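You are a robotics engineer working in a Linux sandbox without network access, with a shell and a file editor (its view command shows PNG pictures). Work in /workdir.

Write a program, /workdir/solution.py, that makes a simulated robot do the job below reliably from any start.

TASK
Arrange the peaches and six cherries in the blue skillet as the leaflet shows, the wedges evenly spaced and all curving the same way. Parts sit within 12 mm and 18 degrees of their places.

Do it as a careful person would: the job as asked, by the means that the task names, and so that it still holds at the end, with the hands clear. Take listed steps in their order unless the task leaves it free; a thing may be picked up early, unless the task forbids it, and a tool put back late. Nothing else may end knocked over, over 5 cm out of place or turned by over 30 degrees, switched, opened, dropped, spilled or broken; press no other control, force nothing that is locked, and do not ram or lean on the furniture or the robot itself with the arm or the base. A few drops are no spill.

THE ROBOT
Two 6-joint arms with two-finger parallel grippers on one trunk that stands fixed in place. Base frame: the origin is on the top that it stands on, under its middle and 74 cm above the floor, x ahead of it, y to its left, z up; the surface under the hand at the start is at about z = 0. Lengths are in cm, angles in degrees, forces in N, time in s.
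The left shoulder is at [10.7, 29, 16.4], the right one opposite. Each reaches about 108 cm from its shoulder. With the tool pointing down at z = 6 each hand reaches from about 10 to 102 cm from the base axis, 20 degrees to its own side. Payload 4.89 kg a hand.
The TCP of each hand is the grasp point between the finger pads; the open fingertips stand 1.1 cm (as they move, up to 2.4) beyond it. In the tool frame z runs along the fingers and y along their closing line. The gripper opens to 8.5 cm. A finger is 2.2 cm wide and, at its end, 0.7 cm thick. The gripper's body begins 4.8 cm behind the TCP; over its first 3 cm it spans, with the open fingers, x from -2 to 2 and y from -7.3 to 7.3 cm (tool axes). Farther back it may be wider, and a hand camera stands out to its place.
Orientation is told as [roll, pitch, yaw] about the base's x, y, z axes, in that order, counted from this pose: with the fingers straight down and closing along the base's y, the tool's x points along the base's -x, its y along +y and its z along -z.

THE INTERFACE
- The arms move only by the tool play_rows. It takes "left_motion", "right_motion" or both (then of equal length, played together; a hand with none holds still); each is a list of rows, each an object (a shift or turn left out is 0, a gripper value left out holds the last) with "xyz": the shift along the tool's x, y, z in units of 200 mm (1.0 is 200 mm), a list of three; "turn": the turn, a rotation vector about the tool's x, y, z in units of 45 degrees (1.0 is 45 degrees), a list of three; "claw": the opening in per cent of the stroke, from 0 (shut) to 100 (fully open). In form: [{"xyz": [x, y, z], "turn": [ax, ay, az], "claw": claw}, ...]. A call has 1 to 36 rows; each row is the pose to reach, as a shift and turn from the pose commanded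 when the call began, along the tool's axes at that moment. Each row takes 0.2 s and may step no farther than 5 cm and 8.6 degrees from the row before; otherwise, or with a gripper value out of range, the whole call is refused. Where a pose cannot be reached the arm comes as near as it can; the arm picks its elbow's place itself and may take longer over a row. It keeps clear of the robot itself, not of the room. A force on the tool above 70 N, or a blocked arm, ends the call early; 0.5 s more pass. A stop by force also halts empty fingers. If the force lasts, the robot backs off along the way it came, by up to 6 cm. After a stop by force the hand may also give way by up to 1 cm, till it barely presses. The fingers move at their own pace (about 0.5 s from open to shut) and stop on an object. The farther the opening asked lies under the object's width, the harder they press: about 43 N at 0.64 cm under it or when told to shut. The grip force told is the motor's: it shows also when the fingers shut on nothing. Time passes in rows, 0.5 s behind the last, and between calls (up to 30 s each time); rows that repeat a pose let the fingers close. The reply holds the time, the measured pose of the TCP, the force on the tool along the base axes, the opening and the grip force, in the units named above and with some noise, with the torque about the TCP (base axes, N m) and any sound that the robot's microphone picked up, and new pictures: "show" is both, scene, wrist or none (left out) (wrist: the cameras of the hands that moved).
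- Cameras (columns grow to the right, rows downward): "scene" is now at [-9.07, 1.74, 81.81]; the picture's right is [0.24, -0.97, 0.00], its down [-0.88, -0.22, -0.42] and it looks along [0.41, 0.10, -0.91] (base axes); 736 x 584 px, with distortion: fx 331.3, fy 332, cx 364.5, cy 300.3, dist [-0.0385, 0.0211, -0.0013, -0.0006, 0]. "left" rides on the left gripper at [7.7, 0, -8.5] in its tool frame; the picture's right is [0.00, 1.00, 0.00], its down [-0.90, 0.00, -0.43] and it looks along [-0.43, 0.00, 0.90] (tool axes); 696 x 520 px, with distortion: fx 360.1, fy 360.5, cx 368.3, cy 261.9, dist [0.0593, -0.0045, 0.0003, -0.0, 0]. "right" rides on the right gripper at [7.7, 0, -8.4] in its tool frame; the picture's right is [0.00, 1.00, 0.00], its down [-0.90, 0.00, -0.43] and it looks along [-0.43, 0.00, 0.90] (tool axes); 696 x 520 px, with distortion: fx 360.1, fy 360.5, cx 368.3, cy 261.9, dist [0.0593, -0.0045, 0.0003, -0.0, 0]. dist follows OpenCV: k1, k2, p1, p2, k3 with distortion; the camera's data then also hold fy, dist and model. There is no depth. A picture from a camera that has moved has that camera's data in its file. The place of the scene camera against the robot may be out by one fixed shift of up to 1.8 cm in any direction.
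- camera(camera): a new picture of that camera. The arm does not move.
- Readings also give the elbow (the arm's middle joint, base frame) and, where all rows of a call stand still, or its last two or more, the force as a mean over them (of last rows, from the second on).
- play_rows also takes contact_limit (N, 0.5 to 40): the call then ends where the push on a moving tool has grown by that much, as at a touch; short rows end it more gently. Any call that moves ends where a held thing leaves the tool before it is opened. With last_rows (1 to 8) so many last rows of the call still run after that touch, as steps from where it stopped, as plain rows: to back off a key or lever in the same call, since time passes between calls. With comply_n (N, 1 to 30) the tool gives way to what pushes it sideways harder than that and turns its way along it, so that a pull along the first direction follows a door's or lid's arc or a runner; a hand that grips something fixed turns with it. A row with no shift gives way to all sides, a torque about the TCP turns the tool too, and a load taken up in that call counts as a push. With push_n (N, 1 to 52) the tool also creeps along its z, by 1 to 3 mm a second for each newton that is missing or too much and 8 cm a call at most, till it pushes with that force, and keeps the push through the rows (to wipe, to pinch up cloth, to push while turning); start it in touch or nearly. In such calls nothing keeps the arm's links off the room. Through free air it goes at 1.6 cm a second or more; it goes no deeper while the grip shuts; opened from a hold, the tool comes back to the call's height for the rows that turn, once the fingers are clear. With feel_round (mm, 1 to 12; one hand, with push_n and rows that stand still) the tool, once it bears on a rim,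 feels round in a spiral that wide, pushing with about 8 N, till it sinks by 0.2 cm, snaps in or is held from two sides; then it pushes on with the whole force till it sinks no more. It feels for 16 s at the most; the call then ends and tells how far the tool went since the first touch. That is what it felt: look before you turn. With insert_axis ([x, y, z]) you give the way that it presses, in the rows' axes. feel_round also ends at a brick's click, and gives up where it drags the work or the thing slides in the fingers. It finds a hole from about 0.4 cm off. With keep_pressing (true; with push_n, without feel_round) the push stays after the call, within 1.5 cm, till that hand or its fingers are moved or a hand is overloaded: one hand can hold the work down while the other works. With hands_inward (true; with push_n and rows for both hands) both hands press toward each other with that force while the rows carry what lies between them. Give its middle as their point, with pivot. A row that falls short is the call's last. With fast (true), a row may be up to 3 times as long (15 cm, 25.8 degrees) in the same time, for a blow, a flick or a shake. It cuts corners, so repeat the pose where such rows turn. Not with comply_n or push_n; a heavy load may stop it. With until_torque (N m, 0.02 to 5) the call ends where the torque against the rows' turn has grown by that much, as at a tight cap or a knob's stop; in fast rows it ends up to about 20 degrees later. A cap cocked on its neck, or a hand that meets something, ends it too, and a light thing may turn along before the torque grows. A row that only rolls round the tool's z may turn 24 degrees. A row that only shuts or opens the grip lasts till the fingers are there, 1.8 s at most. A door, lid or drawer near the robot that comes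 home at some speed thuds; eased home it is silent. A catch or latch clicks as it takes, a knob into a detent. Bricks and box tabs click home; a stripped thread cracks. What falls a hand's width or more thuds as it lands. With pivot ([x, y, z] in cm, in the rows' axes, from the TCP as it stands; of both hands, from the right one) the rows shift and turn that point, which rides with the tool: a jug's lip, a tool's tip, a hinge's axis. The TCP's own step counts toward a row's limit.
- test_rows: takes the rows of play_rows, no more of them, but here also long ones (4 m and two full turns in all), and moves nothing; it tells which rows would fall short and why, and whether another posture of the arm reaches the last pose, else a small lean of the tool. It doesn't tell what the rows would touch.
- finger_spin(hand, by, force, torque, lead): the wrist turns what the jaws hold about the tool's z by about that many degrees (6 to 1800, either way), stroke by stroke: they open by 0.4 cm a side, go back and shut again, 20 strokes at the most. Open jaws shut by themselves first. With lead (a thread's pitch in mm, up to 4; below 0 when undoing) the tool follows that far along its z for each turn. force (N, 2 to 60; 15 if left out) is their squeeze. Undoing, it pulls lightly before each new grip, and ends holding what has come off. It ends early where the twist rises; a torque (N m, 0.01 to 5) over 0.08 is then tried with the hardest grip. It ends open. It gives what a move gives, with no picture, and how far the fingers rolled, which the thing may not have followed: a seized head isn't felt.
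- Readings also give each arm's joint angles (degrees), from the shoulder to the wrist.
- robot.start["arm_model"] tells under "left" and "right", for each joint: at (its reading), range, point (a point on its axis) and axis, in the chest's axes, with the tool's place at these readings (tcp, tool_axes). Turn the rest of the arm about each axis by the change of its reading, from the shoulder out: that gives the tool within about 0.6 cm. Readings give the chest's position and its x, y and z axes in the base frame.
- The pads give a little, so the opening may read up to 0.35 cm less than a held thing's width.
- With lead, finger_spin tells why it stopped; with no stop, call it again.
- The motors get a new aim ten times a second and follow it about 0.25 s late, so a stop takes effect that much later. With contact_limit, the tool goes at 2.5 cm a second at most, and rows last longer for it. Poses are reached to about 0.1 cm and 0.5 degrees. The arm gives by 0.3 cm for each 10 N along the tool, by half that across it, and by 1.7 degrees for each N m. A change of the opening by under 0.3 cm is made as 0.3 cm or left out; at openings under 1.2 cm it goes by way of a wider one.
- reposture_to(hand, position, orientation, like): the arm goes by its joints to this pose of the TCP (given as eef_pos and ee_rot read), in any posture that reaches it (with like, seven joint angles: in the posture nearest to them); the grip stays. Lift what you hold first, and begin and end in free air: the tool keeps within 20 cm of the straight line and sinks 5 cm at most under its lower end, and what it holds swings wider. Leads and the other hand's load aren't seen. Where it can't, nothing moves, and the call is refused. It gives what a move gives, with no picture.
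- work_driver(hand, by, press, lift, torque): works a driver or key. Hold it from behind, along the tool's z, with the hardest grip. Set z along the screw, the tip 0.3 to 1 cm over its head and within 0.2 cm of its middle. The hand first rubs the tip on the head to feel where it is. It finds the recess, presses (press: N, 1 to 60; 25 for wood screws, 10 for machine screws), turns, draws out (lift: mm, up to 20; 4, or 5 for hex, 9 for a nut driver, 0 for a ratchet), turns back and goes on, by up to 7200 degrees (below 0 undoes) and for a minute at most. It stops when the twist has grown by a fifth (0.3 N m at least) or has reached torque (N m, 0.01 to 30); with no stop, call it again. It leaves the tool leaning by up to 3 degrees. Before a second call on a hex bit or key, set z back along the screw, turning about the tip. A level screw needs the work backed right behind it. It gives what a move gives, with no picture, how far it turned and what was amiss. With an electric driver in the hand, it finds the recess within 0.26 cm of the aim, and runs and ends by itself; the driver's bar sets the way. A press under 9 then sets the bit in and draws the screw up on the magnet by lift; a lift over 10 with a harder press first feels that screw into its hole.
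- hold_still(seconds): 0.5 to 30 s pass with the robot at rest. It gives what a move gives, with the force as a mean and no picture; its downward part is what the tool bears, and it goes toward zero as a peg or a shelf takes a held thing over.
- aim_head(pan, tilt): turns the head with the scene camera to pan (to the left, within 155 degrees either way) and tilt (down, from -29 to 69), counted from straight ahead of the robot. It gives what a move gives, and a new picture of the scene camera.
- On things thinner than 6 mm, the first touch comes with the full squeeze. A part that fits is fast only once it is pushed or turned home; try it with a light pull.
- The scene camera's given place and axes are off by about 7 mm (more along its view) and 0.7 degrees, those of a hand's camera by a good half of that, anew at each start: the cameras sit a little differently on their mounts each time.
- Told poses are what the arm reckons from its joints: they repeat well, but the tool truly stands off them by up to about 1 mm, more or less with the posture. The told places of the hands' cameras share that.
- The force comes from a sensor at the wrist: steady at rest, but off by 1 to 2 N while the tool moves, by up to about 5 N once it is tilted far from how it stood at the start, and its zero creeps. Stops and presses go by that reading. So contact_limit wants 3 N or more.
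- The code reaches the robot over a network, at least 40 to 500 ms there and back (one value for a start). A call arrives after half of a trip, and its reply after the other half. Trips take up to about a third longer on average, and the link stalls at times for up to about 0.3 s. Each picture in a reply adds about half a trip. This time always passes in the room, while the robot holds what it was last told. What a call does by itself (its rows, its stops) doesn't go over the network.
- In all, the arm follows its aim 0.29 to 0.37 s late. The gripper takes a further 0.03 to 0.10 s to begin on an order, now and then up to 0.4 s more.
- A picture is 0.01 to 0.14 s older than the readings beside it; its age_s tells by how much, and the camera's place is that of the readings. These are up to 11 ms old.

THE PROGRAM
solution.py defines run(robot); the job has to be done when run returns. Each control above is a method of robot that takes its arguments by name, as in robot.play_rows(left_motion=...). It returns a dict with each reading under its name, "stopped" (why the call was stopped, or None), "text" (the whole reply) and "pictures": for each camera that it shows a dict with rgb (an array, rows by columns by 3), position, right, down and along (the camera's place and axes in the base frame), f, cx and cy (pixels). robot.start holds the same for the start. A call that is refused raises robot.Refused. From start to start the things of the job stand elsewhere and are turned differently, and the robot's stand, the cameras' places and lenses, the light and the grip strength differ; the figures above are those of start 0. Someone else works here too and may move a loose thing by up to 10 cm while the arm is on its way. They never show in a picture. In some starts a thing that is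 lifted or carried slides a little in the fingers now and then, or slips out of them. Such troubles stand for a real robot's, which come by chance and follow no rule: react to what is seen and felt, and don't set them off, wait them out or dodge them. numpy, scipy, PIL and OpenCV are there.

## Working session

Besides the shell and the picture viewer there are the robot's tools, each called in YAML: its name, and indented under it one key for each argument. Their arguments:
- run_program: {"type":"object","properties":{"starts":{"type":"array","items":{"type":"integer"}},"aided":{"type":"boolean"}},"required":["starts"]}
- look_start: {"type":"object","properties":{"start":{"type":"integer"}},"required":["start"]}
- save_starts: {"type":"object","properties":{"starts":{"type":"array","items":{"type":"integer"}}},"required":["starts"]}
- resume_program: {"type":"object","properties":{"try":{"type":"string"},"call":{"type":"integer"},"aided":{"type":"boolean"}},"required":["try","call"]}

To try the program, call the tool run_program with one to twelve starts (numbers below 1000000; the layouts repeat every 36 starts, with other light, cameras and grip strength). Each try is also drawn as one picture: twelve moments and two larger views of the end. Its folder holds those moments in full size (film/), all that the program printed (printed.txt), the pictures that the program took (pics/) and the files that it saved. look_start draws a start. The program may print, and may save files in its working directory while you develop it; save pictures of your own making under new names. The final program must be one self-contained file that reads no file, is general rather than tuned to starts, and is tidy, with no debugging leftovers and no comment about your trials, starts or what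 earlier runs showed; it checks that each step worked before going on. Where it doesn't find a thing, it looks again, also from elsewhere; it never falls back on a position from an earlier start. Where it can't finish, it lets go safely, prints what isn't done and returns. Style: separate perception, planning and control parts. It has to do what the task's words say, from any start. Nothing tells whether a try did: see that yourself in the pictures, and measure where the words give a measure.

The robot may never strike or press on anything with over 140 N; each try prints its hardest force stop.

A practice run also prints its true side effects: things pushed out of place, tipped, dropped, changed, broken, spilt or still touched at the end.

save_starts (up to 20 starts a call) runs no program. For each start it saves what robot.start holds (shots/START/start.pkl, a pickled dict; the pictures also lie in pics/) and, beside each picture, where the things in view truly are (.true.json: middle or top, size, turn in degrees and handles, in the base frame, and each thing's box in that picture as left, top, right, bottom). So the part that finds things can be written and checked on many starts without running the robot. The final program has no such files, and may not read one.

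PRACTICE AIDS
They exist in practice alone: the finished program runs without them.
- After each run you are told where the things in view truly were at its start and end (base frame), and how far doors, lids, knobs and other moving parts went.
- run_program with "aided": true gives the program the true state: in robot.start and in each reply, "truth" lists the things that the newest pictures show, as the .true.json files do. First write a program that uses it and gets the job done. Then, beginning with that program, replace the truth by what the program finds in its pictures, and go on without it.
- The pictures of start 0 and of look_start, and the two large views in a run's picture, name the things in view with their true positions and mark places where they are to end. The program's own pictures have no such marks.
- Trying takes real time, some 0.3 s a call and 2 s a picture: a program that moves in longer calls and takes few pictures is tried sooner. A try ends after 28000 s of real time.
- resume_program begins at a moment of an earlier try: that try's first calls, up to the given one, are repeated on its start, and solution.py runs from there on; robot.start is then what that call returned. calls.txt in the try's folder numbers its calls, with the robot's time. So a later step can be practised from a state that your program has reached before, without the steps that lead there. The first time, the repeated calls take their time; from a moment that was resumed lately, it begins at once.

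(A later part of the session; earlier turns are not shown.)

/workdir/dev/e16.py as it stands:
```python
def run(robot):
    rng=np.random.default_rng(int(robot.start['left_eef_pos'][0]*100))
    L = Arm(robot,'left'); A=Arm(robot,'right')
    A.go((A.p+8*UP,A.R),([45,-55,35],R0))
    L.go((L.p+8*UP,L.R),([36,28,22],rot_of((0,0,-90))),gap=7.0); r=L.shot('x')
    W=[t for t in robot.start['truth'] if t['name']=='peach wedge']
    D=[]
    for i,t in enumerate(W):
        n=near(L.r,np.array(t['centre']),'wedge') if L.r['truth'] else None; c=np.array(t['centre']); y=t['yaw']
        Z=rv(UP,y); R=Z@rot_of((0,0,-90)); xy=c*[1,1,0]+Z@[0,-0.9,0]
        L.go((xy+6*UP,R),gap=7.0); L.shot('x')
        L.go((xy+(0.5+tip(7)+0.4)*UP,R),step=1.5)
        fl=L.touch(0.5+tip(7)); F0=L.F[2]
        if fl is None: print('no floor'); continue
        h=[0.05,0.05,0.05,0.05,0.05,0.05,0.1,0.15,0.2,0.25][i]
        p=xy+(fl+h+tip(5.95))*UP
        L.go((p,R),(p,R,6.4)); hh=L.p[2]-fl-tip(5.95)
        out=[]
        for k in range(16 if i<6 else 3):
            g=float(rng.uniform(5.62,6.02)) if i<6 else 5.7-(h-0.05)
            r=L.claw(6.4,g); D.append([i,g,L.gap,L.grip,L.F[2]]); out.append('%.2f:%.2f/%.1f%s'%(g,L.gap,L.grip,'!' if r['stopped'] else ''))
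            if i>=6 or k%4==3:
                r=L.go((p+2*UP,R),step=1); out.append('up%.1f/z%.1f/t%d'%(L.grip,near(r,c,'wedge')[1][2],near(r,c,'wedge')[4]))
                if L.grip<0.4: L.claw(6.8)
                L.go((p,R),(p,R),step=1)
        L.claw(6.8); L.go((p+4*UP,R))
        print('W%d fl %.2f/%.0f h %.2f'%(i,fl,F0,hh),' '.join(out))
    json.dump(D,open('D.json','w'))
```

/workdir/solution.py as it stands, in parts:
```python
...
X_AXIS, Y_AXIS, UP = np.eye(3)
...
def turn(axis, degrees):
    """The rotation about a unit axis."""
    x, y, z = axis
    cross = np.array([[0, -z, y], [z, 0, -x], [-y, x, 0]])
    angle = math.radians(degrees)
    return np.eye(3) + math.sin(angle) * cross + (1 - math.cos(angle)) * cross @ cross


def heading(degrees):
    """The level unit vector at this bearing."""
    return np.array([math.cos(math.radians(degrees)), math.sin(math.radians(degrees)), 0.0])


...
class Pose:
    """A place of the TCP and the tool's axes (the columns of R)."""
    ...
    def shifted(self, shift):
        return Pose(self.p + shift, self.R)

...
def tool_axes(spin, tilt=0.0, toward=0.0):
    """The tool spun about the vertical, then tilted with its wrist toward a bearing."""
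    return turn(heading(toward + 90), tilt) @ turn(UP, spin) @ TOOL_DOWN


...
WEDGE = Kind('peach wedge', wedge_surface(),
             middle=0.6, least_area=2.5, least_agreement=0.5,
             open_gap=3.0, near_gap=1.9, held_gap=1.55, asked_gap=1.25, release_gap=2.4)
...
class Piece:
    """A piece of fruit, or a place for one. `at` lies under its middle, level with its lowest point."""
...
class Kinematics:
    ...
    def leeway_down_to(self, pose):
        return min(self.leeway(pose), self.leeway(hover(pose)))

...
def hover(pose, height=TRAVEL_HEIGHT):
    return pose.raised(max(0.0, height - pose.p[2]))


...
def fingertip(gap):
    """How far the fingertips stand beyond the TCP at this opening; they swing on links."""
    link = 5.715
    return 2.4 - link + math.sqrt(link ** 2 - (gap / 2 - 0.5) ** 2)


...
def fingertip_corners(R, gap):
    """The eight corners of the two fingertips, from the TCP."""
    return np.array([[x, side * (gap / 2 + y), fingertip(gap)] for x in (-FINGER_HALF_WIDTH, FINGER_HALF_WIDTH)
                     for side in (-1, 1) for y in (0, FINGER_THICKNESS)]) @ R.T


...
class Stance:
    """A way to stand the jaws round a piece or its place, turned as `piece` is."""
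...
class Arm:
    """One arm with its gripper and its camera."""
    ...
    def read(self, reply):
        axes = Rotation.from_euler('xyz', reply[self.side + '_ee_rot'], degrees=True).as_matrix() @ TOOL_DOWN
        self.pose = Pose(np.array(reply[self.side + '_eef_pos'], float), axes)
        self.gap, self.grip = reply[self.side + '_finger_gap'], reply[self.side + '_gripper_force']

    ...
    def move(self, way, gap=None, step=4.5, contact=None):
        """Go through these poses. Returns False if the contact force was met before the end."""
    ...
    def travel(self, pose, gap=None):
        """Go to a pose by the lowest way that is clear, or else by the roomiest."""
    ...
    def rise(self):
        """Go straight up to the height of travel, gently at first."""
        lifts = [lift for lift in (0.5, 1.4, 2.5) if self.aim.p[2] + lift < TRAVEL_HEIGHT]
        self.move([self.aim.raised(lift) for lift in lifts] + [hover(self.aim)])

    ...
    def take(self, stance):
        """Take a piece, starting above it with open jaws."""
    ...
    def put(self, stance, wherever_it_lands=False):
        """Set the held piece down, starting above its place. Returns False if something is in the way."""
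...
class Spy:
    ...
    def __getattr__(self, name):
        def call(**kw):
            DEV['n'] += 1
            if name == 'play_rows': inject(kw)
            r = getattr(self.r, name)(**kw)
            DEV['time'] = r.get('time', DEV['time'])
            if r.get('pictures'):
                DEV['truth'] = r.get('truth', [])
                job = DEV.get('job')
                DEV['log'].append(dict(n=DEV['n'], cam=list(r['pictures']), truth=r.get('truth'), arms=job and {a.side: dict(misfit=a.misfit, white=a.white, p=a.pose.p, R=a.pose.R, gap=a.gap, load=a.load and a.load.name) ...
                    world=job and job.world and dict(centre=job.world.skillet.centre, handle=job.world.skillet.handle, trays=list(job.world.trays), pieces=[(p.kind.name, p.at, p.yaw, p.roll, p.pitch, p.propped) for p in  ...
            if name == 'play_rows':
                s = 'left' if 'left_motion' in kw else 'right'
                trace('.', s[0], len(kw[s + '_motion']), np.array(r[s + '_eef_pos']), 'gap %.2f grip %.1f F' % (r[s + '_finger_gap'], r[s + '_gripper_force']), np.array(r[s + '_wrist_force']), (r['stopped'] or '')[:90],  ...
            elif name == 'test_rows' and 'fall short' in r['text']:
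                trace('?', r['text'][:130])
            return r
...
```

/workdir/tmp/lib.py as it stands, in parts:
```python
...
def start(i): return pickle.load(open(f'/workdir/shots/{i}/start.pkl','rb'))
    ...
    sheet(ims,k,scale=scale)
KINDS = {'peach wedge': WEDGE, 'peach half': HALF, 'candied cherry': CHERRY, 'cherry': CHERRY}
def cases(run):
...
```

```bash
cd /workdir; cp -r src tmp/src_v3; cat > dev/e33.py <<'E'

np.set_printoptions(precision=2, suppress=True)
@dataclass(frozen=True)
class PH:
    spin: float
    pitch: float
    axis: float
    corner: float
    tilt: float = 26
def grasp_pose(piece, hold, gap):
    n = turn(X_AXIS, -hold.axis) @ -Y_AXIS
    R = turn(UP, piece.yaw) @ turn(n, hold.pitch) @ tool_axes(hold.spin, hold.tilt, 90)
    side = R[:, 0] * (1 if R[2, 0] < 0 else -1)
    along = heading(piece.yaw) * np.sign(side @ heading(piece.yaw))
    middle = piece.at + 0.3 * heading(piece.yaw + 90) + hold.corner * along - R[:, 2] * fingertip(gap) - side * 1.1
    return Pose(np.append(middle[:2], piece.at[2] - fingertip_corners(R, gap)[:, 2].min()), R)
def truth_near(robot,arm,c):
    r=robot.camera(camera=arm.side)
    T=[t for t in r['truth'] if t['name']=='peach wedge']
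    t=min(T,key=lambda t:np.linalg.norm(t['centre']-c)); return np.array(t['centre']),t['yaw'],t['tilt']
def run(robot):
    L=Arm(robot,'left'); R=Arm(robot,'right')
    R.move([hover(R.aim,33)]); R.travel(R.rest)
    L.move([hover(L.aim,30)]); L.travel(Pose(np.array([36,32,28.]),tool_axes(0)),8.5)
    W=[t for t in robot.camera(camera='left')['truth'] if t['name']=='peach wedge']
    key=min(KEYS,key=lambda k:abs(k-robot.start['left_eef_pos'][0]-robot.start['left_eef_pos'][1]))
    for t,(pitch,axis,corner) in zip(W,KEYS[key]):
        c=np.array(t['centre']); piece=Piece(WEDGE,c-UP*0.6,t['yaw'])
        def cost(h):
            p=grasp_pose(piece,h,3); return -min(3,L.kinematics.leeway_down_to(p))+(p.R[2,0]<0)*5
        hold=min([PH(sp,sg*pitch,axis,corner) for sp in (0,180) for sg in (1,-1)],key=cost)
        st=Stance(piece,hold,grasp_pose(piece,hold,3.0),0)
        try:
            L.travel(hover(st.pose),3.0); L.take(st)
            lift=L.pose.p[2]-grasp_pose(piece,hold,1.55).p[2]
            a=truth_near(robot,L,c+UP*lift); g=L.gap,L.grip
            L.move([L.aim.shifted(np.array([0,-12,0])),L.aim]); b=truth_near(robot,L,c+UP*lift)
            L.put(st); d=truth_near(robot,L,c); Z=turn(UP,-t['yaw'])
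            print(hold.spin,hold.pitch,axis,corner,'gap %.2f grip %.1f'%g,'held',Z@(a[0]-c-UP*lift),a[1]-t['yaw'],a[2],'shaken',b[1]-t['yaw'],b[2],'down',Z@(d[0]-c),d[1]-t['yaw'],d[2])
        except Trouble as e:
            print(hold,'TROUBLE',e,L.gap,L.grip); L.load=None; L.rise()
E
python3 - <<'E'
exec(open('/workdir/tmp/lib.py').read())
K={}
V=[[(p,40,c) for p,c in ((10,0.8),(20,0.5),(30,0.3),(40,0.2),(50,0.0),(10,1.1),(20,1.0),(30,0.8),(40,0.6),(50,0.4))],
   [(p,26,c) for p,c in ((10,0.8),(20,0.5),(30,0.3),(40,0.2),(50,0.0),(10,0.3),(20,0.1),(30,0.0),(40,0.6),(50,0.4))],
   [(p,40,c) for p,c in ((5,1.0),(15,0.7),(25,0.5),(35,0.4),(45,0.2),(55,0.0),(15,0.3),(25,0.1),(35,0.0),(45,-0.2))]]
for s,v in zip((0,13,15),V):
    p=start(s)['left_eef_pos']; K[round(p[0]+p[1],2)]=v
print(list(K))
open('/workdir/solution.py','w').write(''.join(open(f).read() for f in sorted(glob.glob('/workdir/src/*.py')))+open('/workdir/dev/e33.py').read()+'\nKEYS=%r\n'%K)
E
```

```text
[101.4, 90.48, 109.3]
```

run_program:
  starts: [0,13,15]
  aided: true

```text
start 0: the program ran to its end; ended at 207 s after 127 calls; force stops 0; side effects: pw wedge broken; picture: runs/042_start0/film.png
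truly, at the start (base frame, cm): peach wedge middle [35.4, 42.4, 1.1], turned -12.0 degrees; peach wedge middle [34.2, 37.0, 1.1], turned -8.0 degrees; peach wedge middle [33.1, 31.6, 1.1], turned -18.0 degrees; peach wedge middle [31.9, 26.2, 1.1], turned -9.0 degrees; peach wedge middle [30.7, 20.9, 1.1], turned -11.0 degrees; peach wedge middle [44.4, 40.4, 1.1], turned -18.0 degrees; peach wedge middle [43.2, 35.0, 1.1], turned -7.0 degrees; peach wedge middle [42.1, 29.6, 1.1], turned -15.0 degrees; peach wedge middle [40.9, 24.3, 1.1], turned -15.0 degrees; peach wedge middle [39.7, 18.9, 1.1], turned -7.0 degrees; peach half middle [14.7, -14.0, 1.7], turned -54.0 degrees; candied cherry middle [16.3, -20.4, 1.3], turned -54.0 degrees; candied cherry middle [18.9, -24.0, 1.3], turned -4.0 degrees; candied cherry middle [21.4, -27.6, 1.3], turned 46.0 degrees; candied cherry middle [20.2, -17.6, 1.3], turned 96.0 degrees; candied cherry middle [22.8, -21.2, 1.3], turned 146.0 degrees
truly, at the end (base frame, cm): peach wedge middle [34.8, 34.9, 1.1], turned 5.0 degrees; peach wedge middle [34.5, 40.0, 1.1], turned 22.0 degrees; peach wedge middle [33.0, 31.4, 1.1], turned -14.0 degrees; peach wedge middle [32.0, 26.4, 1.1], turned -11.0 degrees; peach wedge middle [30.7, 20.9, 1.1], turned -13.0 degrees; peach wedge middle [44.5, 40.6, 1.1], turned -19.0 degrees; peach wedge middle [43.2, 35.1, 1.1], turned -7.0 degrees; peach wedge middle [41.6, 29.9, 1.1], turned -12.0 degrees; peach wedge middle [40.8, 24.3, 1.1], turned -15.0 degrees; peach wedge middle [39.5, 18.8, 1.1], turned -7.0 degrees; peach half middle [14.7, -14.0, 1.7], turned -54.0 degrees; candied cherry middle [16.3, -20.4, 1.3], turned -54.0 degrees; candied cherry middle [18.9, -24.0,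 1.3], turned -4.0 degrees; candied cherry middle [21.4, -27.6, 1.3], turned 46.0 degrees; candied cherry middle [20.2, -17.6, 1.3], turned 96.0 degrees; candied cherry middle [22.8, -21.2, 1.3], turned 146.0 degrees
PH(spin=0, pitch=-10, axis=40, corner=0.8, tilt=26) TROUBLE the peach wedge slipped out of the jaws 1.25 0.1
PH(spin=0, pitch=-20, axis=40, corner=0.5, tilt=26) TROUBLE a finger met something at the peach wedge 3.04 0.1
PH(spin=0, pitch=-30, axis=40, corner=0.3, tilt=26) TROUBLE a finger met something at the peach wedge 3.04 0.1
0 -40 40 0.2 gap 1.39 grip 5.3 held [-0.07 -0.21 -0.1 ] 1.0 21 shaken 1.0 21 down [-0.07 -0.21  0.  ] 0.0 25
0 -50 40 0.0 gap 1.45 grip 4.7 held [-0.08 -0.12 -0.18] 1.0 21 shaken 1.0 20 down [-0.06 -0.22  0.  ] 0.0 25
0 -10 40 1.1 gap 1.49 grip 8.8 held [ 0.    0.   -0.06] 0.0 23 shaken 0.0 23 down [0. 0. 0.] 0.0 25
PH(spin=0, pitch=-20, axis=40, corner=1.0, tilt=26) TROUBLE the jaws did not get the peach wedge 2.97 0.0
PH(spin=0, pitch=-30, axis=40, corner=0.8, tilt=26) TROUBLE the jaws did not get the peach wedge 3.04 0.0
0 -40 40 0.6 gap 1.35 grip 2.6 held [-0.1  -0.03 -0.12] 1.0 22 shaken 1.0 22 down [-0.07 -0.12  0.  ] 1.0 25
0 -50 40 0.4 gap 1.39 grip 5.8 held [-0.09 -0.11 -0.01] 0.0 21 shaken 0.0 21 down [-0.19 -0.12  0.  ] 0.0 25

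start 13: the program ran to its end; ended at 183 s after 133 calls; force stops 0; side effects: none; picture: runs/042_start13/film.png
truly, at the start (base frame, cm): peach wedge middle [34.7, 39.4, 1.1], turned 2.0 degrees; peach wedge middle [34.9, 33.9, 1.1], turned 7.0 degrees; peach wedge middle [35.2, 28.4, 1.1], turned -4.0 degrees; peach wedge middle [35.4, 22.9, 1.1], turned 6.0 degrees; peach wedge middle [35.7, 17.4, 1.1], turned 4.0 degrees; peach wedge middle [43.9, 39.8, 1.1], turned -3.0 degrees; peach wedge middle [44.1, 34.3, 1.1], turned 8.0 degrees; peach wedge middle [44.4, 28.8, 1.1], turned 0.0 degrees; peach wedge middle [44.6, 23.3, 1.1], turned 0.0 degrees; peach wedge middle [44.8, 17.8, 1.1], turned 8.0 degrees; peach half middle [24.8, -20.9, 1.7], turned -93.0 degrees; candied cherry middle [22.0, -26.9, 1.3], turned -93.0 degrees; candied cherry middle [21.8, -31.3, 1.3], turned -43.0 degrees; candied cherry middle [21.6, -35.7, 1.3], turned 7.0 degrees; candied cherry middle [26.8, -27.2, 1.3], turned 57.0 degrees; candied cherry middle [26.6, -31.6, 1.3], turned 107.0 degrees
truly, at the end (base frame, cm): peach wedge middle [34.8, 39.6, 1.1], turned 3.0 degrees; peach wedge middle [34.9, 33.9, 1.1], turned 14.0 degrees; peach wedge middle [35.2, 28.5, 1.1], turned 2.0 degrees; peach wedge middle [35.0, 19.9, 1.1], turned 26.0 degrees; peach wedge middle [35.7, 17.3, 1.1], turned 7.0 degrees; peach wedge middle [44.0, 39.8, 1.1], turned -1.0 degrees; peach wedge middle [44.2, 34.3, 1.1], turned 10.0 degrees; peach wedge middle [44.3, 28.7, 1.1], turned 6.0 degrees; peach wedge middle [44.6, 23.1, 1.1], turned 6.0 degrees; peach wedge middle [44.8, 17.8, 1.1], turned 8.0 degrees; peach half middle [24.8, -20.9, 1.7], turned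 -93.0 degrees; candied cherry middle [22.0, -26.9, 1.3], turned -93.0 degrees; candied cherry middle [21.8, -31.3, 1.3], turned -43.0 degrees; candied cherry middle [21.6, -35.7, 1.3], turned 7.0 degrees; candied cherry middle [26.8, -27.2, 1.3], turned 57.0 degrees; candied cherry middle [26.6, -31.6, 1.3], turned 107.0 degrees
0 -10 26 0.8 gap 1.53 grip 4.6 held [-0.01 -0.2  -0.07] 4.0 24 shaken 4.0 24 down [-0.01 -0.2   0.  ] 4.0 25
PH(spin=0, pitch=-20, axis=26, corner=0.5, tilt=26) TROUBLE the peach wedge slipped out of the jaws 1.25 0.1
0 -30 26 0.3 gap 1.48 grip 4.3 held [-0.09 -0.11 -0.11] 8.0 24 shaken 8.0 24 down [-0.09 -0.11  0.  ] 8.0 25
PH(spin=0, pitch=-40, axis=26, corner=0.2, tilt=26) TROUBLE the peach wedge slipped out of the jaws 1.2 0.2
PH(spin=0, pitch=-50, axis=26, corner=0.0, tilt=26) TROUBLE a finger met something at the peach wedge 3.0 0.0
0 -10 26 0.3 gap 1.55 grip 7.6 held [ 0.01 -0.2  -0.11] 3.0 23 shaken 3.0 23 down [ 0.01 -0.2   0.  ] 3.0 25
0 -20 26 0.1 gap 1.55 grip 6.8 held [-0.01 -0.1  -0.07] 2.0 24 shaken 2.0 24 down [ 0.09 -0.11  0.  ] 2.0 25
0 -30 26 0.0 gap 1.53 grip 7.0 held [-0.1  -0.1  -0.12] 7.0 23 shaken 7.0 23 down [-0.1 -0.1  0. ] 7.0 25
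0 -40 26 0.6 gap 1.40 grip 3.0 held [ 0.   -0.1  -0.22] 6.0 23 shaken 6.0 23 down [ 0.  -0.2  0. ] 6.0 25
PH(spin=0, pitch=-50, axis=26, corner=0.4, tilt=26) TROUBLE stopped in row 2 (left hand): the arm was blocked; the commanded pose is now the measured one 3.04 0.1

start 15: the program ran to its end; ended at 181 s after 125 calls; force stops 0; side effects: none; picture: runs/042_start15/film.png
truly, at the start (base frame, cm): peach wedge middle [35.1, 52.9, 1.1], turned -2.0 degrees; peach wedge middle [34.9, 47.4, 1.1], turned 2.0 degrees; peach wedge middle [34.7, 42.0, 1.1], turned -8.0 degrees; peach wedge middle [34.5, 36.5, 1.1], turned 1.0 degrees; peach wedge middle [34.3, 31.0, 1.1], turned -1.0 degrees; peach wedge middle [44.3, 52.6, 1.1], turned -8.0 degrees; peach wedge middle [44.1, 47.1, 1.1], turned 3.0 degrees; peach wedge middle [43.9, 41.6, 1.1], turned -5.0 degrees; peach wedge middle [43.7, 36.1, 1.1], turned -5.0 degrees; peach wedge middle [43.5, 30.6, 1.1], turned 3.0 degrees; peach half middle [18.3, -15.2, 1.7], turned -65.0 degrees; candied cherry middle [18.8, -21.8, 1.3], turned -65.0 degrees; candied cherry middle [20.7, -25.8, 1.3], turned -15.0 degrees; candied cherry middle [22.5, -29.8, 1.3], turned 35.0 degrees; candied cherry middle [23.1, -19.8, 1.3], turned 85.0 degrees; candied cherry middle [25.0, -23.8, 1.3], turned 135.0 degrees
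truly, at the end (base frame, cm): peach wedge middle [35.3, 53.2, 1.1], turned -5.0 degrees; peach wedge middle [35.0, 47.7, 1.1], turned 0.0 degrees; peach wedge middle [34.6, 42.2, 1.1], turned -9.0 degrees; peach wedge middle [34.4, 36.6, 1.1], turned 0.0 degrees; peach wedge middle [34.2, 31.0, 1.1], turned -3.0 degrees; peach wedge middle [44.2, 52.5, 1.1], turned -11.0 degrees; peach wedge middle [44.1, 47.1, 1.1], turned 3.0 degrees; peach wedge middle [43.9, 41.5, 1.1], turned -6.0 degrees; peach wedge middle [43.5, 35.7, 1.1], turned -4.0 degrees; peach wedge middle [43.2, 30.0, 1.1], turned 3.0 degrees; peach half middle [18.3, -15.2, 1.7], turned -65.0 degrees; candied cherry middle [18.8, -21.8, 1.3], turned -65.0 degrees; candied cherry middle [20.7, -25.8, 1.3], turned -15.0 degrees; candied cherry middle [22.5, -29.8, 1.3], turned 35.0 degrees; candied cherry middle [23.1, -19.8, 1.3], turned 85.0 degrees; candied cherry middle [25.0, -23.8, 1.3], turned 135.0 degrees
0 -5 40 1.0 gap 1.52 grip 7.4 held [ 0.01 -0.2  -0.07] 0.0 23 shaken 0.0 23 down [ 0.11 -0.2   0.  ] 0.0 25
PH(spin=0, pitch=-15, axis=40, corner=0.7, tilt=26) TROUBLE the peach wedge slipped out of the jaws 1.25 0.1
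PH(spin=0, pitch=-25, axis=40, corner=0.5, tilt=26) TROUBLE the peach wedge slipped out of the jaws 1.25 0.0
PH(spin=0, pitch=-35, axis=40, corner=0.4, tilt=26) TROUBLE the peach wedge slipped out of the jaws 1.25 0.0
PH(spin=0, pitch=-45, axis=40, corner=0.2, tilt=26) TROUBLE the peach wedge slipped out of the jaws 1.25 0.1
PH(spin=0, pitch=-55, axis=40, corner=0.0, tilt=26) TROUBLE the peach wedge slipped out of the jaws 1.25 0.1
0 -15 40 0.3 gap 1.52 grip 8.1 held [-0.12 -0.29 -0.14] 0.0 23 shaken 1.0 22 down [-0.01 -0.2   0.  ] 1.0 25
0 -25 40 0.1 gap 1.47 grip 7.1 held [-0.08 -0.21 -0.18] 0.0 21 shaken 1.0 21 down [-0.08 -0.21  0.  ] 0.0 25
PH(spin=0, pitch=-35, axis=40, corner=0.0, tilt=26) TROUBLE the peach wedge slipped out of the jaws 1.2 0.1
PH(spin=0, pitch=-45, axis=40, corner=-0.2, tilt=26) TROUBLE the peach wedge slipped out of the jaws 1.2 0.1
```

```bash
cd /workdir; for d in runs/00[3-9]* runs/01[0-2]*; do echo "== $d"; head -c 1500 $d/printed.txt | cut -c1-190 | head -11; done
```

```text
== runs/004_start0
[{'name': 'peach wedge', 'centre': [35.4, 42.4, 1.1], 'size': [6.2, 2.6, 2.1], 'yaw': -12.0, 'tilt': 25, 'foot_top_z': [-0.4, 2.6]}, {'name': 'peach wedge', 'centre': [34.2, 37.0, 1.1], 'siz
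== runs/005_start0
left None to [55.7  45.7  33.87] (0, 0, 0) -> [55.66 45.66 33.92] [0.1, -0.1, -0.1] gap 8.51 grip 0.1 F [0.0, 0.1, 0.0] q [-19.8, -1.7, 0.0, 92.9, 91.3, 90.1, -19.9] None t 1.6
left None to [36 31 20] (0, 0, 0) -> [36.01 30.97 19.98] [0.1, -0.2, -0.1] gap 8.51 grip 0.0 F [0.3, 0.2, 0.4] q [-4.6, -26.4, 0.0, 131.6, 105.4, 90.1, -4.7] None t 4.2
right None to [56.09 -1.76 32.53] (0, 0, 0) -> [56.05 -1.78 32.56] [0.0, 0.0, 0.0] gap 8.51 grip 0.1 F [0.2, -0.3, -0.3] q [26.8, 18.6, 0.0, 71.2, 89.9, 90.0, 26.7] None t 5.7
right None to [ 35 -23  32] (0, 0, 0) -> [ 34.95 -23.    32.01] [0.0, -0.1, 0.0] gap 8.51 grip 0.2 F [0.4, 0.2, 0.2] q [10.5, -24.0, 0.0, 112.6, 88.6, 90.0, 10.5] None t 8.3
left None to [37.5 30.5  4. ] (0, 0, 0) -> [37.5  30.47  4.05] [0.1, 0.0, -0.2] gap 3.04 grip 0.2 F [0.8, -0.1, 0.3] q [-3.4, -5.3, 0.0, 146.3, 141.0, 90.1, -3.5] None t 10.4
left None to [37.5 33.3  4. ] (0, 0, 90) -> [37.5  33.29  4.03] [-0.2, 0.0, 90.0] gap 0.0 grip 31.4 F [0.0, -0.8, 0.3] q [-8.8, -6.8, 0.0, 147.6, 141.0, 89.9, 81.2] None t 13.9
left None to [38.1 30.6  4. ] (0, 0, 0) -> [38.08 30.59  4.  ] [0.2, 0.3, -0.2] gap 0.0 grip 31.3 F [0.4, 0.2, 0.2] q [-3.4, -4.2, 0.0, 145.4, 140.9, 90.2, -3.7] None t 17.4
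left None to [38.1 30.6  2.4] (0, 0, 0) -> [38.14 30.58  2.9 ] [0.2, 0.3, -0.1] gap 0.0 grip 31.0 F [1.0, -0.2, 1.0] q [-3.5, -2.1, 0.0, 146.1, 143.8, 90.2, -3.6] stopped in row 13 (left han
== runs/006_start0
wedge [34.2 37.   1.1] -8.0 phi 0 h 0.02
l down err [-0.03  0.02  0.02] gap 3.63 grip 0.2 F [0.3, 0.2, 1.6] 
l g2.47 err [-0.01  0.01 -0.  ] gap 2.44 grip 0.2 F [0.7, -0.4, 0.9] 
l g2.39 err [-0.01  0.01  0.01] gap 2.38 grip 0.5 F [0.2, -0.6, 0.8] 
l g2.31 err [-0.    0.01  0.02] gap 2.41 grip 1.1 F [0.3, -0.3, 0.9] 
l g2.23 err [0.02 0.   0.13] gap 2.28 grip 1.8 F [0.3, -0.3, 3.8] 
l g2.15 err [0.02 0.01 0.11] gap 2.28 grip 3.3 F [-0.4, 0.5, 3.7] 
['peach wedge', [34.3, 37.1, 1.1], [6.2, 2.6, 2.1], -8.0, 27]
l lift err [ 0.02  0.   -1.46] gap 2.11 grip 0.1 F [0.6, -0.1, -0.2] stopped in row 3 (left hand): the held thing left the tool; the commanded pose is now the 
l back err [-0.03  0.03 -0.02] gap 2.11 grip 0.2 F [0.6, -0.2, 0.1] 
['peach wedge', [34.3, 37.0, 1.1], [6.2, 2.6, 2.1], -8.0, 25]
== runs/007_start0
RES -25 0.05 1.7 closed (1.72, 0.1, 0.6, np.float64(0.01)) lifted (1.72, 0.1)
RES -25 0.05 1.6 closed (1.65, 0.2, 0.8, np.float64(0.05)) lifted (1.65, 0.1)
l None err [-0.03 -0.04  0.05] gap 1.49 grip 0.2 F [0.6, -0.1, 0.4] stopped in row 7 (left hand): the held thing left the tool; the commanded pose is now the 
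RES -25 0.05 1.5 closed (1.49, 0.2, 0.4, np.float64(0.05)) lifted (1.49, 0.1)
RES -25 0.05 1.4 closed (1.58, 6.9, 1.6, np.float64(0.02)) lifted (1.58, 6.7)
RES -25 0.05 1.3 closed (1.52, 8.4, 4.6, np.float64(0.08)) lifted (1.52, 8.3)
RES -25 0.05 1.2 closed (1.45, 10.7, 3.8, np.float64(0.06)) lifted (1.45, 11.4)
RES -25 0.05 1.1 closed (1.32, 10.7, 5.0, np.float64(0.03)) lifted (1.32, 10.9)
RES -30 0.05 1.5 closed (1.55, 2.6, 3.8, np.float64(0.04)) lifted (1.52, 2.3)
RES -30 0.05 1.35 closed (1.49, 7.2, 3.1, np.float64(0.07)) lifted (1.49, 7.4)
RES -30 0.05 1.2 closed (1.45, 10.8, 3.3, np.float64(0.11)) lifted (1.45, 10.1)
== runs/007_start3
RES -25 0.25 1.5 closed (1.55, 1.3, 1.6, np.float64(0.03)) lifted (1.55, 2.0)
RES -25 0.25 1.4 closed (1.48, 1.7, 0.8, np.float64(0.08)) lifted (1.48, 1.3)
RES -25 0.25 1.3 closed (1.51, 6.1, 0.9, np.float64(0.04)) lifted (1.51, 5.9)
RES -25 0.25 1.2 closed (1.15, 0.1, 0.8, np.float64(3.15)) lifted (1.15, 0.1)
RES -25 0.25 1.1 closed (1.04, 0.1, 0.8, np.float64(1.61)) lifted (1.04, 0.2)
RES -30 0.25 1.4 closed (1.44, 0.1, 1.1, np.float64(0.72)) lifted (1.44, 0.0)
RES -30 0.25 1.3 closed (1.37, 0.1, 0.6, np.float64(0.36)) lifted (1.37, 0.2)
l None err [-0.01 -0.01 -0.33] gap 1.15 grip 0.2 F [-0.9, -0.6, -0.1] stopped in row 3 (left hand): the held thing left the tool; the commanded pose is now the 
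RES -30 0.25 1.2 closed (1.3, 2.3, 4.5, np.float64(0.26)) lifted (1.15, 0.2)
RES -30 0.25 1.1 closed (1.44, 9.4, 1.0, np.float64(0.01)) lifted (1.44, 9.7)
RES -30 0.25 1.0 closed (1.48, 11.7, 1.2, np.float64(0.0)) lifted (1.48, 11.8)
== runs/007_start4
r caramel err [0.02 0.01 0.68] gap 0.0 grip 28.1 F [0.3, 0.2, 0.5] stopped in row 21 (right hand): the force on the tool changed by as much as was asked; the
[32.02 -7.99  3.28]
r g5.90 err [ 0.06 -0.05  4.92] gap 5.92 grip 0.0 F [-0.4, 0.0, 0.1] 
r g5.82 err [ 0.06 -0.05  4.92] gap 5.85 grip 0.1 F [-0.3, 0.1, 0.0] 
r g5.74 err [ 0.06 -0.05  4.92] gap 5.71 grip 0.1 F [-0.5, -0.1, 0.0] 
r g5.66 err [ 0.06 -0.05  4.92] gap 5.64 grip 0.1 F [-0.4, 0.4, -0.1] 
r g5.58 err [ 0.06 -0.05  4.92] gap 5.64 grip 0.0 F [-0.2, -0.1, -0.1] 
r g5.50 err [ 0.06 -0.05  4.92] gap 5.51 grip 0.1 F [-0.2, -0.1, -0.2] 
r g5.42 err [ 0.06 -0.05  4.92] gap 5.44 grip 0.1 F [-0.5, 0.0, -0.2] 
r g5.34 err [ 0.06 -0.05  4.92] gap 5.3 grip 0.1 F [-0.6, 0.1, 0.1] 
r g5.26 err [ 0.06 -0.05  4.92] gap 5.24 grip 0.0 F [-0.5, 0.0, 0.0] 
== runs/008_start4
[28.9, -38.3, 3] (0, 0, 0) {'stopped': None, 'text': "right hand would fall short: row 1 (row 1: the arm would meet the robot's body; short by 1.3 cm and 0.0 degrees; no clear posture reache
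[28.9, -38.3, 3] (0, 0, 90) {'stopped': None, 'text': "right hand would fall short: row 1 (row 1: the arm would meet the robot's body; short by 1.2 cm and 5.0 degrees; no clear posture reach
[28.9, -38.3, 3] (0, 0, -90) {'stopped': None, 'text': "right hand would fall short: row 1 (row 1: the arm would meet the robot's body; short by 1.2 cm and 5.0 degrees; no clear posture reac
== runs/009_start0
RES -25 0.1 1.70:0.0/1 1.64:0.0/1 1.58:0.6/1 1.52:1.8/0 1.52:2.6/1 1.52:2.6/1 1.52:1.1/1 1.52:0.7/1 1.52:1.4/1 1.52:1.2/1 1.52:2.4/1 1.52:0.7/2 1.52:2.5/1 1.52:2.0/1 1.52:2.3/1
RES -25 0.1 1.70:0.0/1 1.64:0.0/1 1.58:1.2/1 1.52:2.8/1 1.52:1.8/1 1.52:1.3/1 1.52:3.1/1 1.52:2.7/1 1.52:2.4/1 1.52:2.2/1 1.52:2.8/1 1.52:2.8/1 1.52:2.1/2 1.52:2.4/1 1.52:1.7/1
RES -25 0.1 1.70:0.0/0 1.64:0.1/1 1.58:1.7/1 1.58:1.8/1 1.58:1.8/1 1.58:1.0/1 1.58:0.6/1 1.58:0.0/1 1.58:1.0/0 1.58:0.6/0 1.58:1.3/1 1.58:1.7/1 1.58:0.6/1 1.58:2.0/1
l None err [0.18 0.22 0.5 ] gap 1.35 grip 0.0 F [0.4, 1.1, 5.0] stopped in row 2 (left hand): the held thing left the tool; the commanded pose is now the 
RES -25 0.35 1.70:0.1/0 1.64:0.1/1 1.58:0.0/1 1.52:0.1/1 1.46:1.0/0 1.40:1.3/0 1.34:0.0/5! 1.28:0.1/15 1.22:0.3/0
RES -25 0.35 1.70:0.0/1 1.64:0.1/1 1.58:0.0/1 1.52:0.1/1 1.46:1.4/1 1.40:3.3/1 1.40:3.0/1 1.40:1.3/1 1.40:2.7/1 1.40:1.3/1 1.40:1.9/1 1.40:1.3/1 1.40:1.9/2 1.40:1.5/1 1.40:3.0/1 1.40:2.2/1 1
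RES -25 0.35 1.70:0.1/1 1.64:0.1/1 1.58:0.1/1 1.52:0.0/1 1.46:1.9/1 1.46:1.1/2 1.46:0.1/1 1.46:0.7/1 1.46:2.0/1 1.46:0.5/1 1.46:0.8/1 1.46:1.1/1 1.46:1.3/1 1.46:1.0/1 1.46:0.7/1 1.46:0.1/1
RES -33 0.1 1.70:0.1/1 1.64:0.4/1 1.58:0.7/1 1.52:0.7/1 1.46:1.7/2 1.46:2.1/2 1.46:6.3/4 1.46:1.8/1 1.46:2.1/2 1.46:1.6/1 1.46:1.0/1 1.46:2.5/3 1.46:1.2/2 1.46:1.3/2 1.46:2.0/2 1.46:1.5/1
RES -33 0.1 1.70:0.0/0 1.64:0.0/1 1.58:0.1/1 1.52:0.3/1 1.46:1.6/2 1.46:1.4/2 1.46:1.9/2 1.46:1.8/2 1.46:1.2/2 1.46:1.2/1 1.46:1.7/3 1
== runs/009_start13
RES -25 0.1 1.70:0.1/0 1.64:0.0/1 1.58:1.1/0 1.52:2.6/0 1.46:1.9/1 1.40:3.9/0 1.40:3.0/1 1.40:4.8/1 1.40:4.3/1 1.40:3.0/1 1.40:4.6/1 1.40:4.6/1 1.40:3.6/1 1.40:4.5/1 1.40:4.3/1 1.40:3.2/1 1.
l None err [-0.04 -0.05  0.03] gap 1.48 grip 0.0 F [-0.9, -0.6, 1.4] stopped in row 2 (left hand): the held thing left the tool; the commanded pose is now the 
RES -25 0.1 1.70:0.7/2 1.64:1.5/2 1.58:2.0/2 1.52:2.7/2 1.46:3.6/2 1.46:3.4/2 1.46:5.0/2 1.46:3.6/2 1.46:3.3/2 1.46:3.5/2 1.46:2.8/2 1.46:0.0/1! 1.46:0.1/2 1.46:0.1/1 1.46:0.0/1 1.46:0.0/1
RES -25 0.1 1.70:0.6/1 1.64:0.2/1 1.58:1.8/1 1.52:1.8/1 1.46:3.6/1 1.46:3.6/1 1.46:2.9/1 1.46:4.0/1 1.46:3.6/1 1.46:3.7/2 1.46:2.8/1 1.46:4.4/1 1.46:3.0/1 1.46:2.5/1 1.46:4.4/1 1.46:2.9/1
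l None err [-0.01  0.05 -0.04] gap 1.4 grip 1.1 F [-0.6, -0.4, 0.6] stopped in row 2 (left hand): the held thing left the tool; the commanded pose is now the 
RES -25 0.35 1.70:0.1/2 1.64:0.2/2 1.58:0.0/2 1.52:0.0/2 1.46:0.1/2 1.40:1.7/2 1.34:3.6/2 1.34:2.6/2 1.34:2.2/2 1.34:2.4/2 1.34:2.3/2 1.34:1.1/1! 1.34:0.6/1 1.34:2.1/1 1.34:0.3/1 1.34:1.7/0 
RES -25 0.35 1.70:0.1/1 1.64:0.0/0 1.58:0.1/1 1.52:0.2/1 1.46:1.6/1 1.40:1.1/1 1.34:3.6/2 1.34:1.8/1 1.34:3.2/1 1.34:2.7/1 1.34:2.1/1 1.34:3.6/1 1.34:2.5/1 1.34:2.4/1 1.34:2.9/1 1.34:1.9/1 1
l None err [ 0.09 -0.01  0.08] gap 1.44 grip 1.0 F [-0.4, -0.6, 2.9] stopped in row 2 (left hand): the held thing left the tool; the commanded pose is now the 
RES -25 0.35 1.70:0.0/
== runs/010_start0
RES -25 0.15 0 cycle 1.72:0.0 1.67:0.0 1.62:0.8 1.62:0.0 1.62:0.1 1.62:0.2 1.62:0.1
RES -25 0.15 0.12 cycle 1.72:0.0 1.67:0.1 1.62:0.0 1.57:0.5 1.52:0.9 1.40:0.0 1.40:0.0 1.40:0.1 1.40:0.1
RES -25 0.15 0 cycle 1.72:0.0 1.67:0.0 1.62:0.9 1.62:0.0 1.62:0.0 1.62:0.0 1.62:0.0
RES -25 0.15 0.12 cycle 1.72:0.0 1.67:0.0 1.62:0.1 1.57:0.5 1.52:1.0 1.40:0.1 1.40:0.0 1.40:0.0 1.40:0.1
RES -25 0.15 0 cycle 1.72:0.0 1.67:0.0 1.62:0.2 1.57:0.2 1.52:1.9 1.52:0.0 1.52:0.1 1.52:0.0 1.52:0.0
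l None err [-0.01 -0.02 -0.  ] gap 1.39 grip 0.0 F [0.1, -0.2, 0.8] stopped in row 36 (left hand): the held thing left the tool; the commanded pose is now the
RES -25 0.15 0.12 cycle 1.72:0.0 1.67:0.1 1.62:0.7 1.57:0.3 1.52:1.1 1.40:4.6 1.40:0.0!
RES -25 0.15 0 cycle 1.72:0.1 1.67:0.0 1.62:0.1 1.57:2.1 1.57:0.1 1.57:1.2 1.57:0.7 1.57:1.4
RES -25 0.15 0.12 cycle 1.72:0.1 1.67:1.1 1.55:1.8 1.55:1.9 1.55:1.7 1.55:1.4
RES -25 0.15 0 cycle 1.72:0.0 1.67:0.1 1.62:0.1 1.57:2.0 1.57:0.6 1.57:1.4 1.57:0.1 1.57:1.9
l None err [ 0.02 -0.03 -0.  ] gap 1.45 grip 0.0 F [0.0, -0.5, 0.6] stopped in row 36 (left hand): the held thing left the tool; the commanded pose is now the
== runs/010_start13
RES -25 0.15 0.12 cycle 1.72:0.1 1.67:0.0 1.62:0.9 1.50:2.8 1.50:3.3 1.50:2.1 1.50:2.9
RES -25 0.15 0 cycle 1.72:0.1 1.67:0.1 1.62:0.1 1.57:1.2 1.57:0.3 1.57:0.4 1.57:1.7 1.57:1.7
l None err [-0.03  0.05 -0.  ] gap 1.44 grip 0.3 F [0.0, -0.2, 1.5] stopped in row 36 (left hand): the held thing left the tool; the commanded pose is now the
RES -25 0.15 0.12 cycle 1.72:0.1 1.67:0.1 1.62:0.2 1.57:1.1 1.45:2.5 1.45:0.3!
RES -25 0.15 0 cycle 1.72:0.1 1.67:0.0 1.62:0.1 1.57:1.3 1.57:2.1 1.57:0.4 1.57:0.3 1.57:0.4
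RES -25 0.15 0.12 cycle 1.72:0.0 1.67:0.0 1.62:0.4 1.57:0.9 1.45:3.5 1.45:3.0 1.45:3.0 1.45:2.8
RES -25 0.15 0 cycle 1.72:0.0 1.67:0.1 1.62:0.0 1.57:1.1 1.57:0.9 1.57:1.7 1.57:0.3 1.57:0.1
RES -25 0.15 0.12 cycle 1.72:0.1 1.67:0.1 1.62:0.6 1.57:2.3 1.45:4.0 1.45:3.0 1.45:3.0 1.45:3.2
RES -25 0.15 0 cycle 1.72:0.0 1.67:0.8 1.67:0.0 1.67:0.2 1.67:0.0 1.67:0.0
RES -25 0.15 0.12 cycle 1.72:0.2 1.67:0.1 1.62:0.0 1.57:1.3 1.45:0.1 1.45:0.4 1.45:0.1 1.45:0.1
RES -25 0.15 0 cycle 1.72:0.1 1.67:0.1 1.62:1.0 1.62:1.2 1.62:1.1 1.62:0.5 1.62:1.5
== runs/010_start15
['peach wedge', [35.1, 52.8, 1.1], [6.2, 2.6, 2.1], -2.0, 25]
RES -25 0.15 0 carry 1.72:0.2 1.67:0.0 1.62:0.0 1.57:0.6 1.52:1.6 1.52:0.1 1.52:0.0 1.52:0.0 1.52:0.1 1.52:0.1 1.52:0.1 1.52:0.4
l None err [ 0.05  0.01 -0.04] gap 1.44 grip 0.9 F [-0.1, 0.1, 0.0] stopped in row 2 (left hand): the held thing left the tool; the commanded pose is now the 
['peach wedge', [34.9, 47.3, 1.1], [6.2, 2.6, 2.1], 2.0, 23]
RES -25 0.15 0.06 carry 1.72:0.0 1.67:0.5 1.62:0.2 1.57:0.2 1.52:1.5 1.46:0.9! 1.46:0.0 1.46:0.1 1.46:0.1 1.46:0.1 1.46:0.1 1.46:0.1 1.46:0.1
['peach wedge', [34.7, 41.9, 1.1], [6.2, 2.6, 2.1], -8.0, 25]
RES -25 0.15 0 carry 1.72:0.0 1.67:0.0 1.62:0.1 1.57:1.0 1.57:0.0 1.57:0.0 1.57:0.1 1.57:0.1 1.57:0.0 1.57:0.0 1.57:0.0
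['peach wedge', [34.2, 31.2, 1.1], [6.2, 2.6, 2.1], 3.0, 25]
RES -25 0.15 0.06 carry 1.72:0.0 1.67:0.1 1.62:0.2 1.57:0.8 1.51:1.9 1.51:1.8 1.51:0.0 1.51:0.1 1.51:0.0 1.51:0.1 1.51:0.0 1.51:0.0
['peach wedge', [34.2, 30.8, 1.1], [6.2, 2.6, 2.1], 0.0, 25]
RES -25 0.15 0 carry 1.72:0.4 1.67:0.1 1.62:0.5 1.57:1.2 1.57:0.1 1.57:0.0 1.57:0.0 1.57:0.0 1.57:0.0 1.57:0.1 1.57:0.4
== runs/011_start0
l shut err [-0.03 -0.03 -0.02] gap 0.0 grip 34.8 F [0.4, -0.5, 0.4] 
RES small [(1.95, 2.01), (1.9, 2.01), (1.85, 2.01), (1.8, 1.68), (1.75, 1.68), (1.7, 1.68), (1.65, 1.68), (1.6, 1.68), (2.5, 2.48), (2.34, 2.48), (2.0, 2.01), (1.8, 1.68), (1.55, 1.68), (1.2
RES -20 0.15 0 1.85:0.0/0 1.80:0.1/0 1.75:0.1/1 1.70:0.4/1 1.65:1.7/2 1.65:4.5/2 1.65:0.8/1 1.65:2.3/3 1.65:1.2/2 1.65:0.0/0 1.65:0.5/2
RES -20 0.15 -0.08 1.85:0.0/1 1.80:0.1/1 1.75:0.0/1 1.70:0.2/0 1.65:1.5/1 1.73:3.8/4 1.73:3.5/2 1.73:2.0/0 1.73:1.7/1 1.73:0.1/1 1.73:0.8/2
RES -20 0.15 0 1.85:0.1/0 1.80:0.0/1 1.75:0.0/1 1.70:0.2/0 1.65:0.1/1 1.60:0.5/1 1.55:2.5/1 1.55:3.5/3 1.55:4.1/1 1.55:4.1/1 1.55:3.0/1 1.55:2.5/0 1.55:2.3/2
l None err [0.03 0.03 0.04] gap 1.45 grip 0.1 F [0.4, -0.3, 1.5] stopped in row 36 (left hand): the held thing left the tool; the commanded pose is now the
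RES -20 0.15 -0.08 1.85:0.0/0 1.80:0.1/0 1.75:0.0/0 1.70:0.3/1 1.65:0.8/1 1.73:0.1/2! 1.73:0.1/0 1.73:0.1/1
RES -20 0.15 0 1.85:0.0/1 1.80:0.0/1 1.75:0.4/1 1.70:0.2/1 1.65:2.3/1 1.65:6.0/2 1.65:5.5/2 1.65:5.7/2 1.65:5.5/2 1.65:5.5/0 1.65:5.5/1
RES -20 0.15 -0.08 1.85:0.1/1 1.80:0.0/0 1.75:0.1/0 1.70:1.3/1 1.78:34.4/2 1.78:0.0/0 1.78:0.1/0 1.78:0.1/0 1.78:0.0/0 1.78:0.0/1
RES -20 0.15 0 1.85:0.1/1 1.80:0.0/1 1.75:0.0/1 1.70:0.4/1 1.65:1.3/1 1.65:4.3/1 1.65:0.2/2 1.65:0.1/1 1.65:0.1/1 1.65:0.1/1 1.65:0.1/1
RES -20 0.15 -0.08 1.85:0.2/1 1.80:0.0/1 1.75:0.1/0 1.70:0.1/1 1.65:0.9/2 1.73:5.3/2 1.73:5.8/2 1.73:6.0/2 1.73:5.4/2 1.73:5.5/1 1.
== runs/011_start15
l shut err [ 0.02 -0.01  0.05] gap 0.0 grip 22.2 F [0.2, 0.2, -0.7] 
RES small [(1.95, 2.0), (1.9, 2.0), (1.85, 2.0), (1.8, 1.68), (1.75, 1.68), (1.7, 1.68), (1.65, 1.68), (1.6, 1.68), (2.5, 2.48), (2.34, 2.48), (2.0, 2.0), (1.8, 1.68), (1.55, 1.68), (1.26, 1
l None err [-0.    0.02  0.06] gap 1.2 grip 0.2 F [0.0, 0.1, -0.5] stopped in row 4 (left hand): the held thing left the tool; the commanded pose is now the 
RES -20 0.15 0.03 1.85:0.0/1 1.80:0.0/0 1.75:0.0/0 1.70:0.1/0 1.65:0.7/1 1.60:2.2/2 1.57:8.0/2 1.57:7.6/3 1.57:8.3/2 1.57:8.1/2 1.57:0.2/-0! 1.57:3.8/8
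l None err [ 0.03 -0.06 -0.19] gap 1.41 grip 0.0 F [0.3, 0.2, -0.1] stopped in row 3 (left hand): the held thing left the tool; the commanded pose is now the 
RES -20 0.15 -0.05 1.85:0.0/-0 1.80:0.0/1 1.75:0.0/1 1.70:0.1/-0 1.65:1.3/0 1.70:3.7/3 1.70:4.1/2 1.70:4.5/3 1.70:4.1/3 1.70:0.0/-0! 1.70:1.5/3
l None err [-0.02 -0.02 -0.02] gap 1.31 grip 0.1 F [0.0, -0.5, -0.1] stopped in row 4 (left hand): the held thing left the tool; the commanded pose is now the 
RES -20 0.15 0.03 1.85:0.1/0 1.80:0.1/0 1.75:0.5/0 1.70:0.3/0 1.65:1.0/2 1.62:5.1/3 1.62:5.6/3 1.62:5.5/3 1.62:5.7/2 1.62:0.1/-0! 1.62:2.1/5
l None err [-0.02 -0.02 -0.06] gap 1.25 grip 0.0 F [0.1, -0.1, -0.4] stopped in row 4 (left hand): the held thing left the tool; the commanded pose is now the 
RES -20 0.15 -0.05 1.85:0.0/0 1.80:0.1/0 1.75:0.0/0 1.70:0.2/1 1.65:0.6/1 1.60:0.8/0 1.65:7.2/1 1.65:7.5/1 1.65:7.7/1 1.65:7.8/1 1.65:0.0/-0! 1.65:3.0/7
l None e
== runs/012_start0
small gap {1.45: 45, 1.49: 125, 1.52: 64, 1.55: 6}
  odd []
  dt [1.2 1.5 1.9 2.  2.1 2.3]
big gap {1.45: 14, 1.49: 43, 1.52: 54, 1.55: 9}
  odd []
  dt [1.6 1.6 1.7 1.7 1.7 2.1]
batch gap {1.45: 20, 1.49: 50, 1.52: 49, 1.55: 1}
  odd []
  dt [3.2  3.2  3.3  3.45 3.9  4.1 ]
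```

```bash
cd /workdir; grep -h "^RES g\|^END\|shut" runs/013*/printed.txt runs/014*/printed.txt 2>/dev/null | cut -c1-130 | head -36; ls -d runs/013* runs/014*; ls runs/042_start0; grep -c . runs/042_start0/calls.txt
```

```text
END [19, 19, 19, 20, 21, 21, 18, 20, 14, 21]
shut 34.8
RES g1.40 w1.9 n1 F [35.4 35.4 35.4] gap 1.39 1.39/35.4/22 .. 1.39/35.4/22
RES g1.40 w2.4 n1 F [0.1 0.1 0.1] gap 1.58 1.58/0.1/20! .. 1.58/0.1/20!
RES g1.36 w1.9 n2 F [6.3 7.  7.8] gap 1.54 1.55/6.3/24 .. 1.55/6.3/24 1.52/7.8/23
RES g1.36 w2.4 n2 F [6.2 7.3 8.4] gap 1.54 1.55/6.2/24 .. 1.55/6.2/24 1.52/8.4/23
RES g1.32 w1.9 n4 F [6.5 7.8 8.8] gap 1.53 1.55/6.5/24 .. 1.52/7.6/24 1.52/8.0/24 1.52/8.8/23
RES g1.32 w2.4 n1 F [8.6 8.6 8.6] gap 1.49 1.49/8.6/23 .. 1.49/8.6/23
RES g1.28 w1.9 n1 F [11.2 11.2 11.2] gap 1.52 1.52/11.2/23 .. 1.52/11.2/23
RES g1.28 w2.4 n1 F [8.2 8.2 8.2] gap 1.52 1.52/8.2/23 .. 1.52/8.2/23
RES g1.24 w1.9 n1 F [9.7 9.7 9.7] gap 1.45 1.45/9.7/23 .. 1.45/9.7/23
RES g1.24 w2.4 n1 F [9.7 9.7 9.7] gap 1.49 1.49/9.7/23 .. 1.49/9.7/23
END [20, 20, 25, 25, 25, 25, 25, 25, 24, 24]
shut 22.2
RES g1.40 w1.9 n17 F [1.3 3.7 6.5] gap 1.57 1.57/3.5/24 .. 1.57/3.5/24 1.57/3.7/24 1.44/1.3/22!
RES g1.40 w2.4 n1 F [0. 0. 0.] gap 1.41 1.41/0.0/20! .. 1.41/0.0/20!
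RES g1.36 w1.9 n11 F [ 3.8  5.4 11.6] gap 1.53 1.57/4.6/24 .. 1.52/3.8/24 1.52/4.3/24 1.52/11.6/23
RES g1.36 w2.4 n11 F [2.5 3.7 5. ] gap 1.51 1.52/3.1/24 .. 1.52/3.3/24 1.52/3.7/24 1.44/2.5/23
RES g1.32 w1.9 n8 F [4.9 6.2 7.4] gap 1.52 1.52/4.9/24 .. 1.52/7.4/24 1.52/5.2/24 1.52/6.3/23
RES g1.32 w2.4 n24 F [5.7 6.1 7.8] gap 1.57 1.57/7.8/24 .. 1.57/5.7/24 1.57/6.3/24 1.57/6.0/24
RES g1.28 w1.9 n24 F [5.7 7.4 8.4] gap 1.52 1.52/7.7/24 .. 1.52/7.9/24 1.52/6.6/24 1.52/7.9/23
RES g1.28 w2.4 n1 F [7.2 7.2 7.2] gap 1.57 1.57/7.2/23 .. 1.57/7.2/23
RES g1.24 w1.9 n1 F [8. 8. 8.] gap 1.52 1.52/8.0/23 .. 1.52/8.0/23
RES g1.24 w2.4 n3 F [ 8.1  8.9 10.4] gap 1.54 1.52/8.1/24 .. 1.52/8.1/24 1.57/8.9/24 1.52/10.4/23
END [23, 20, 25, 24, 25, 25, 25, 25, 25, 25]
runs/013_start0
runs/014_start0
runs/014_start15
calls.txt
film
film.png
pics
printed.txt
solution.py
127
```

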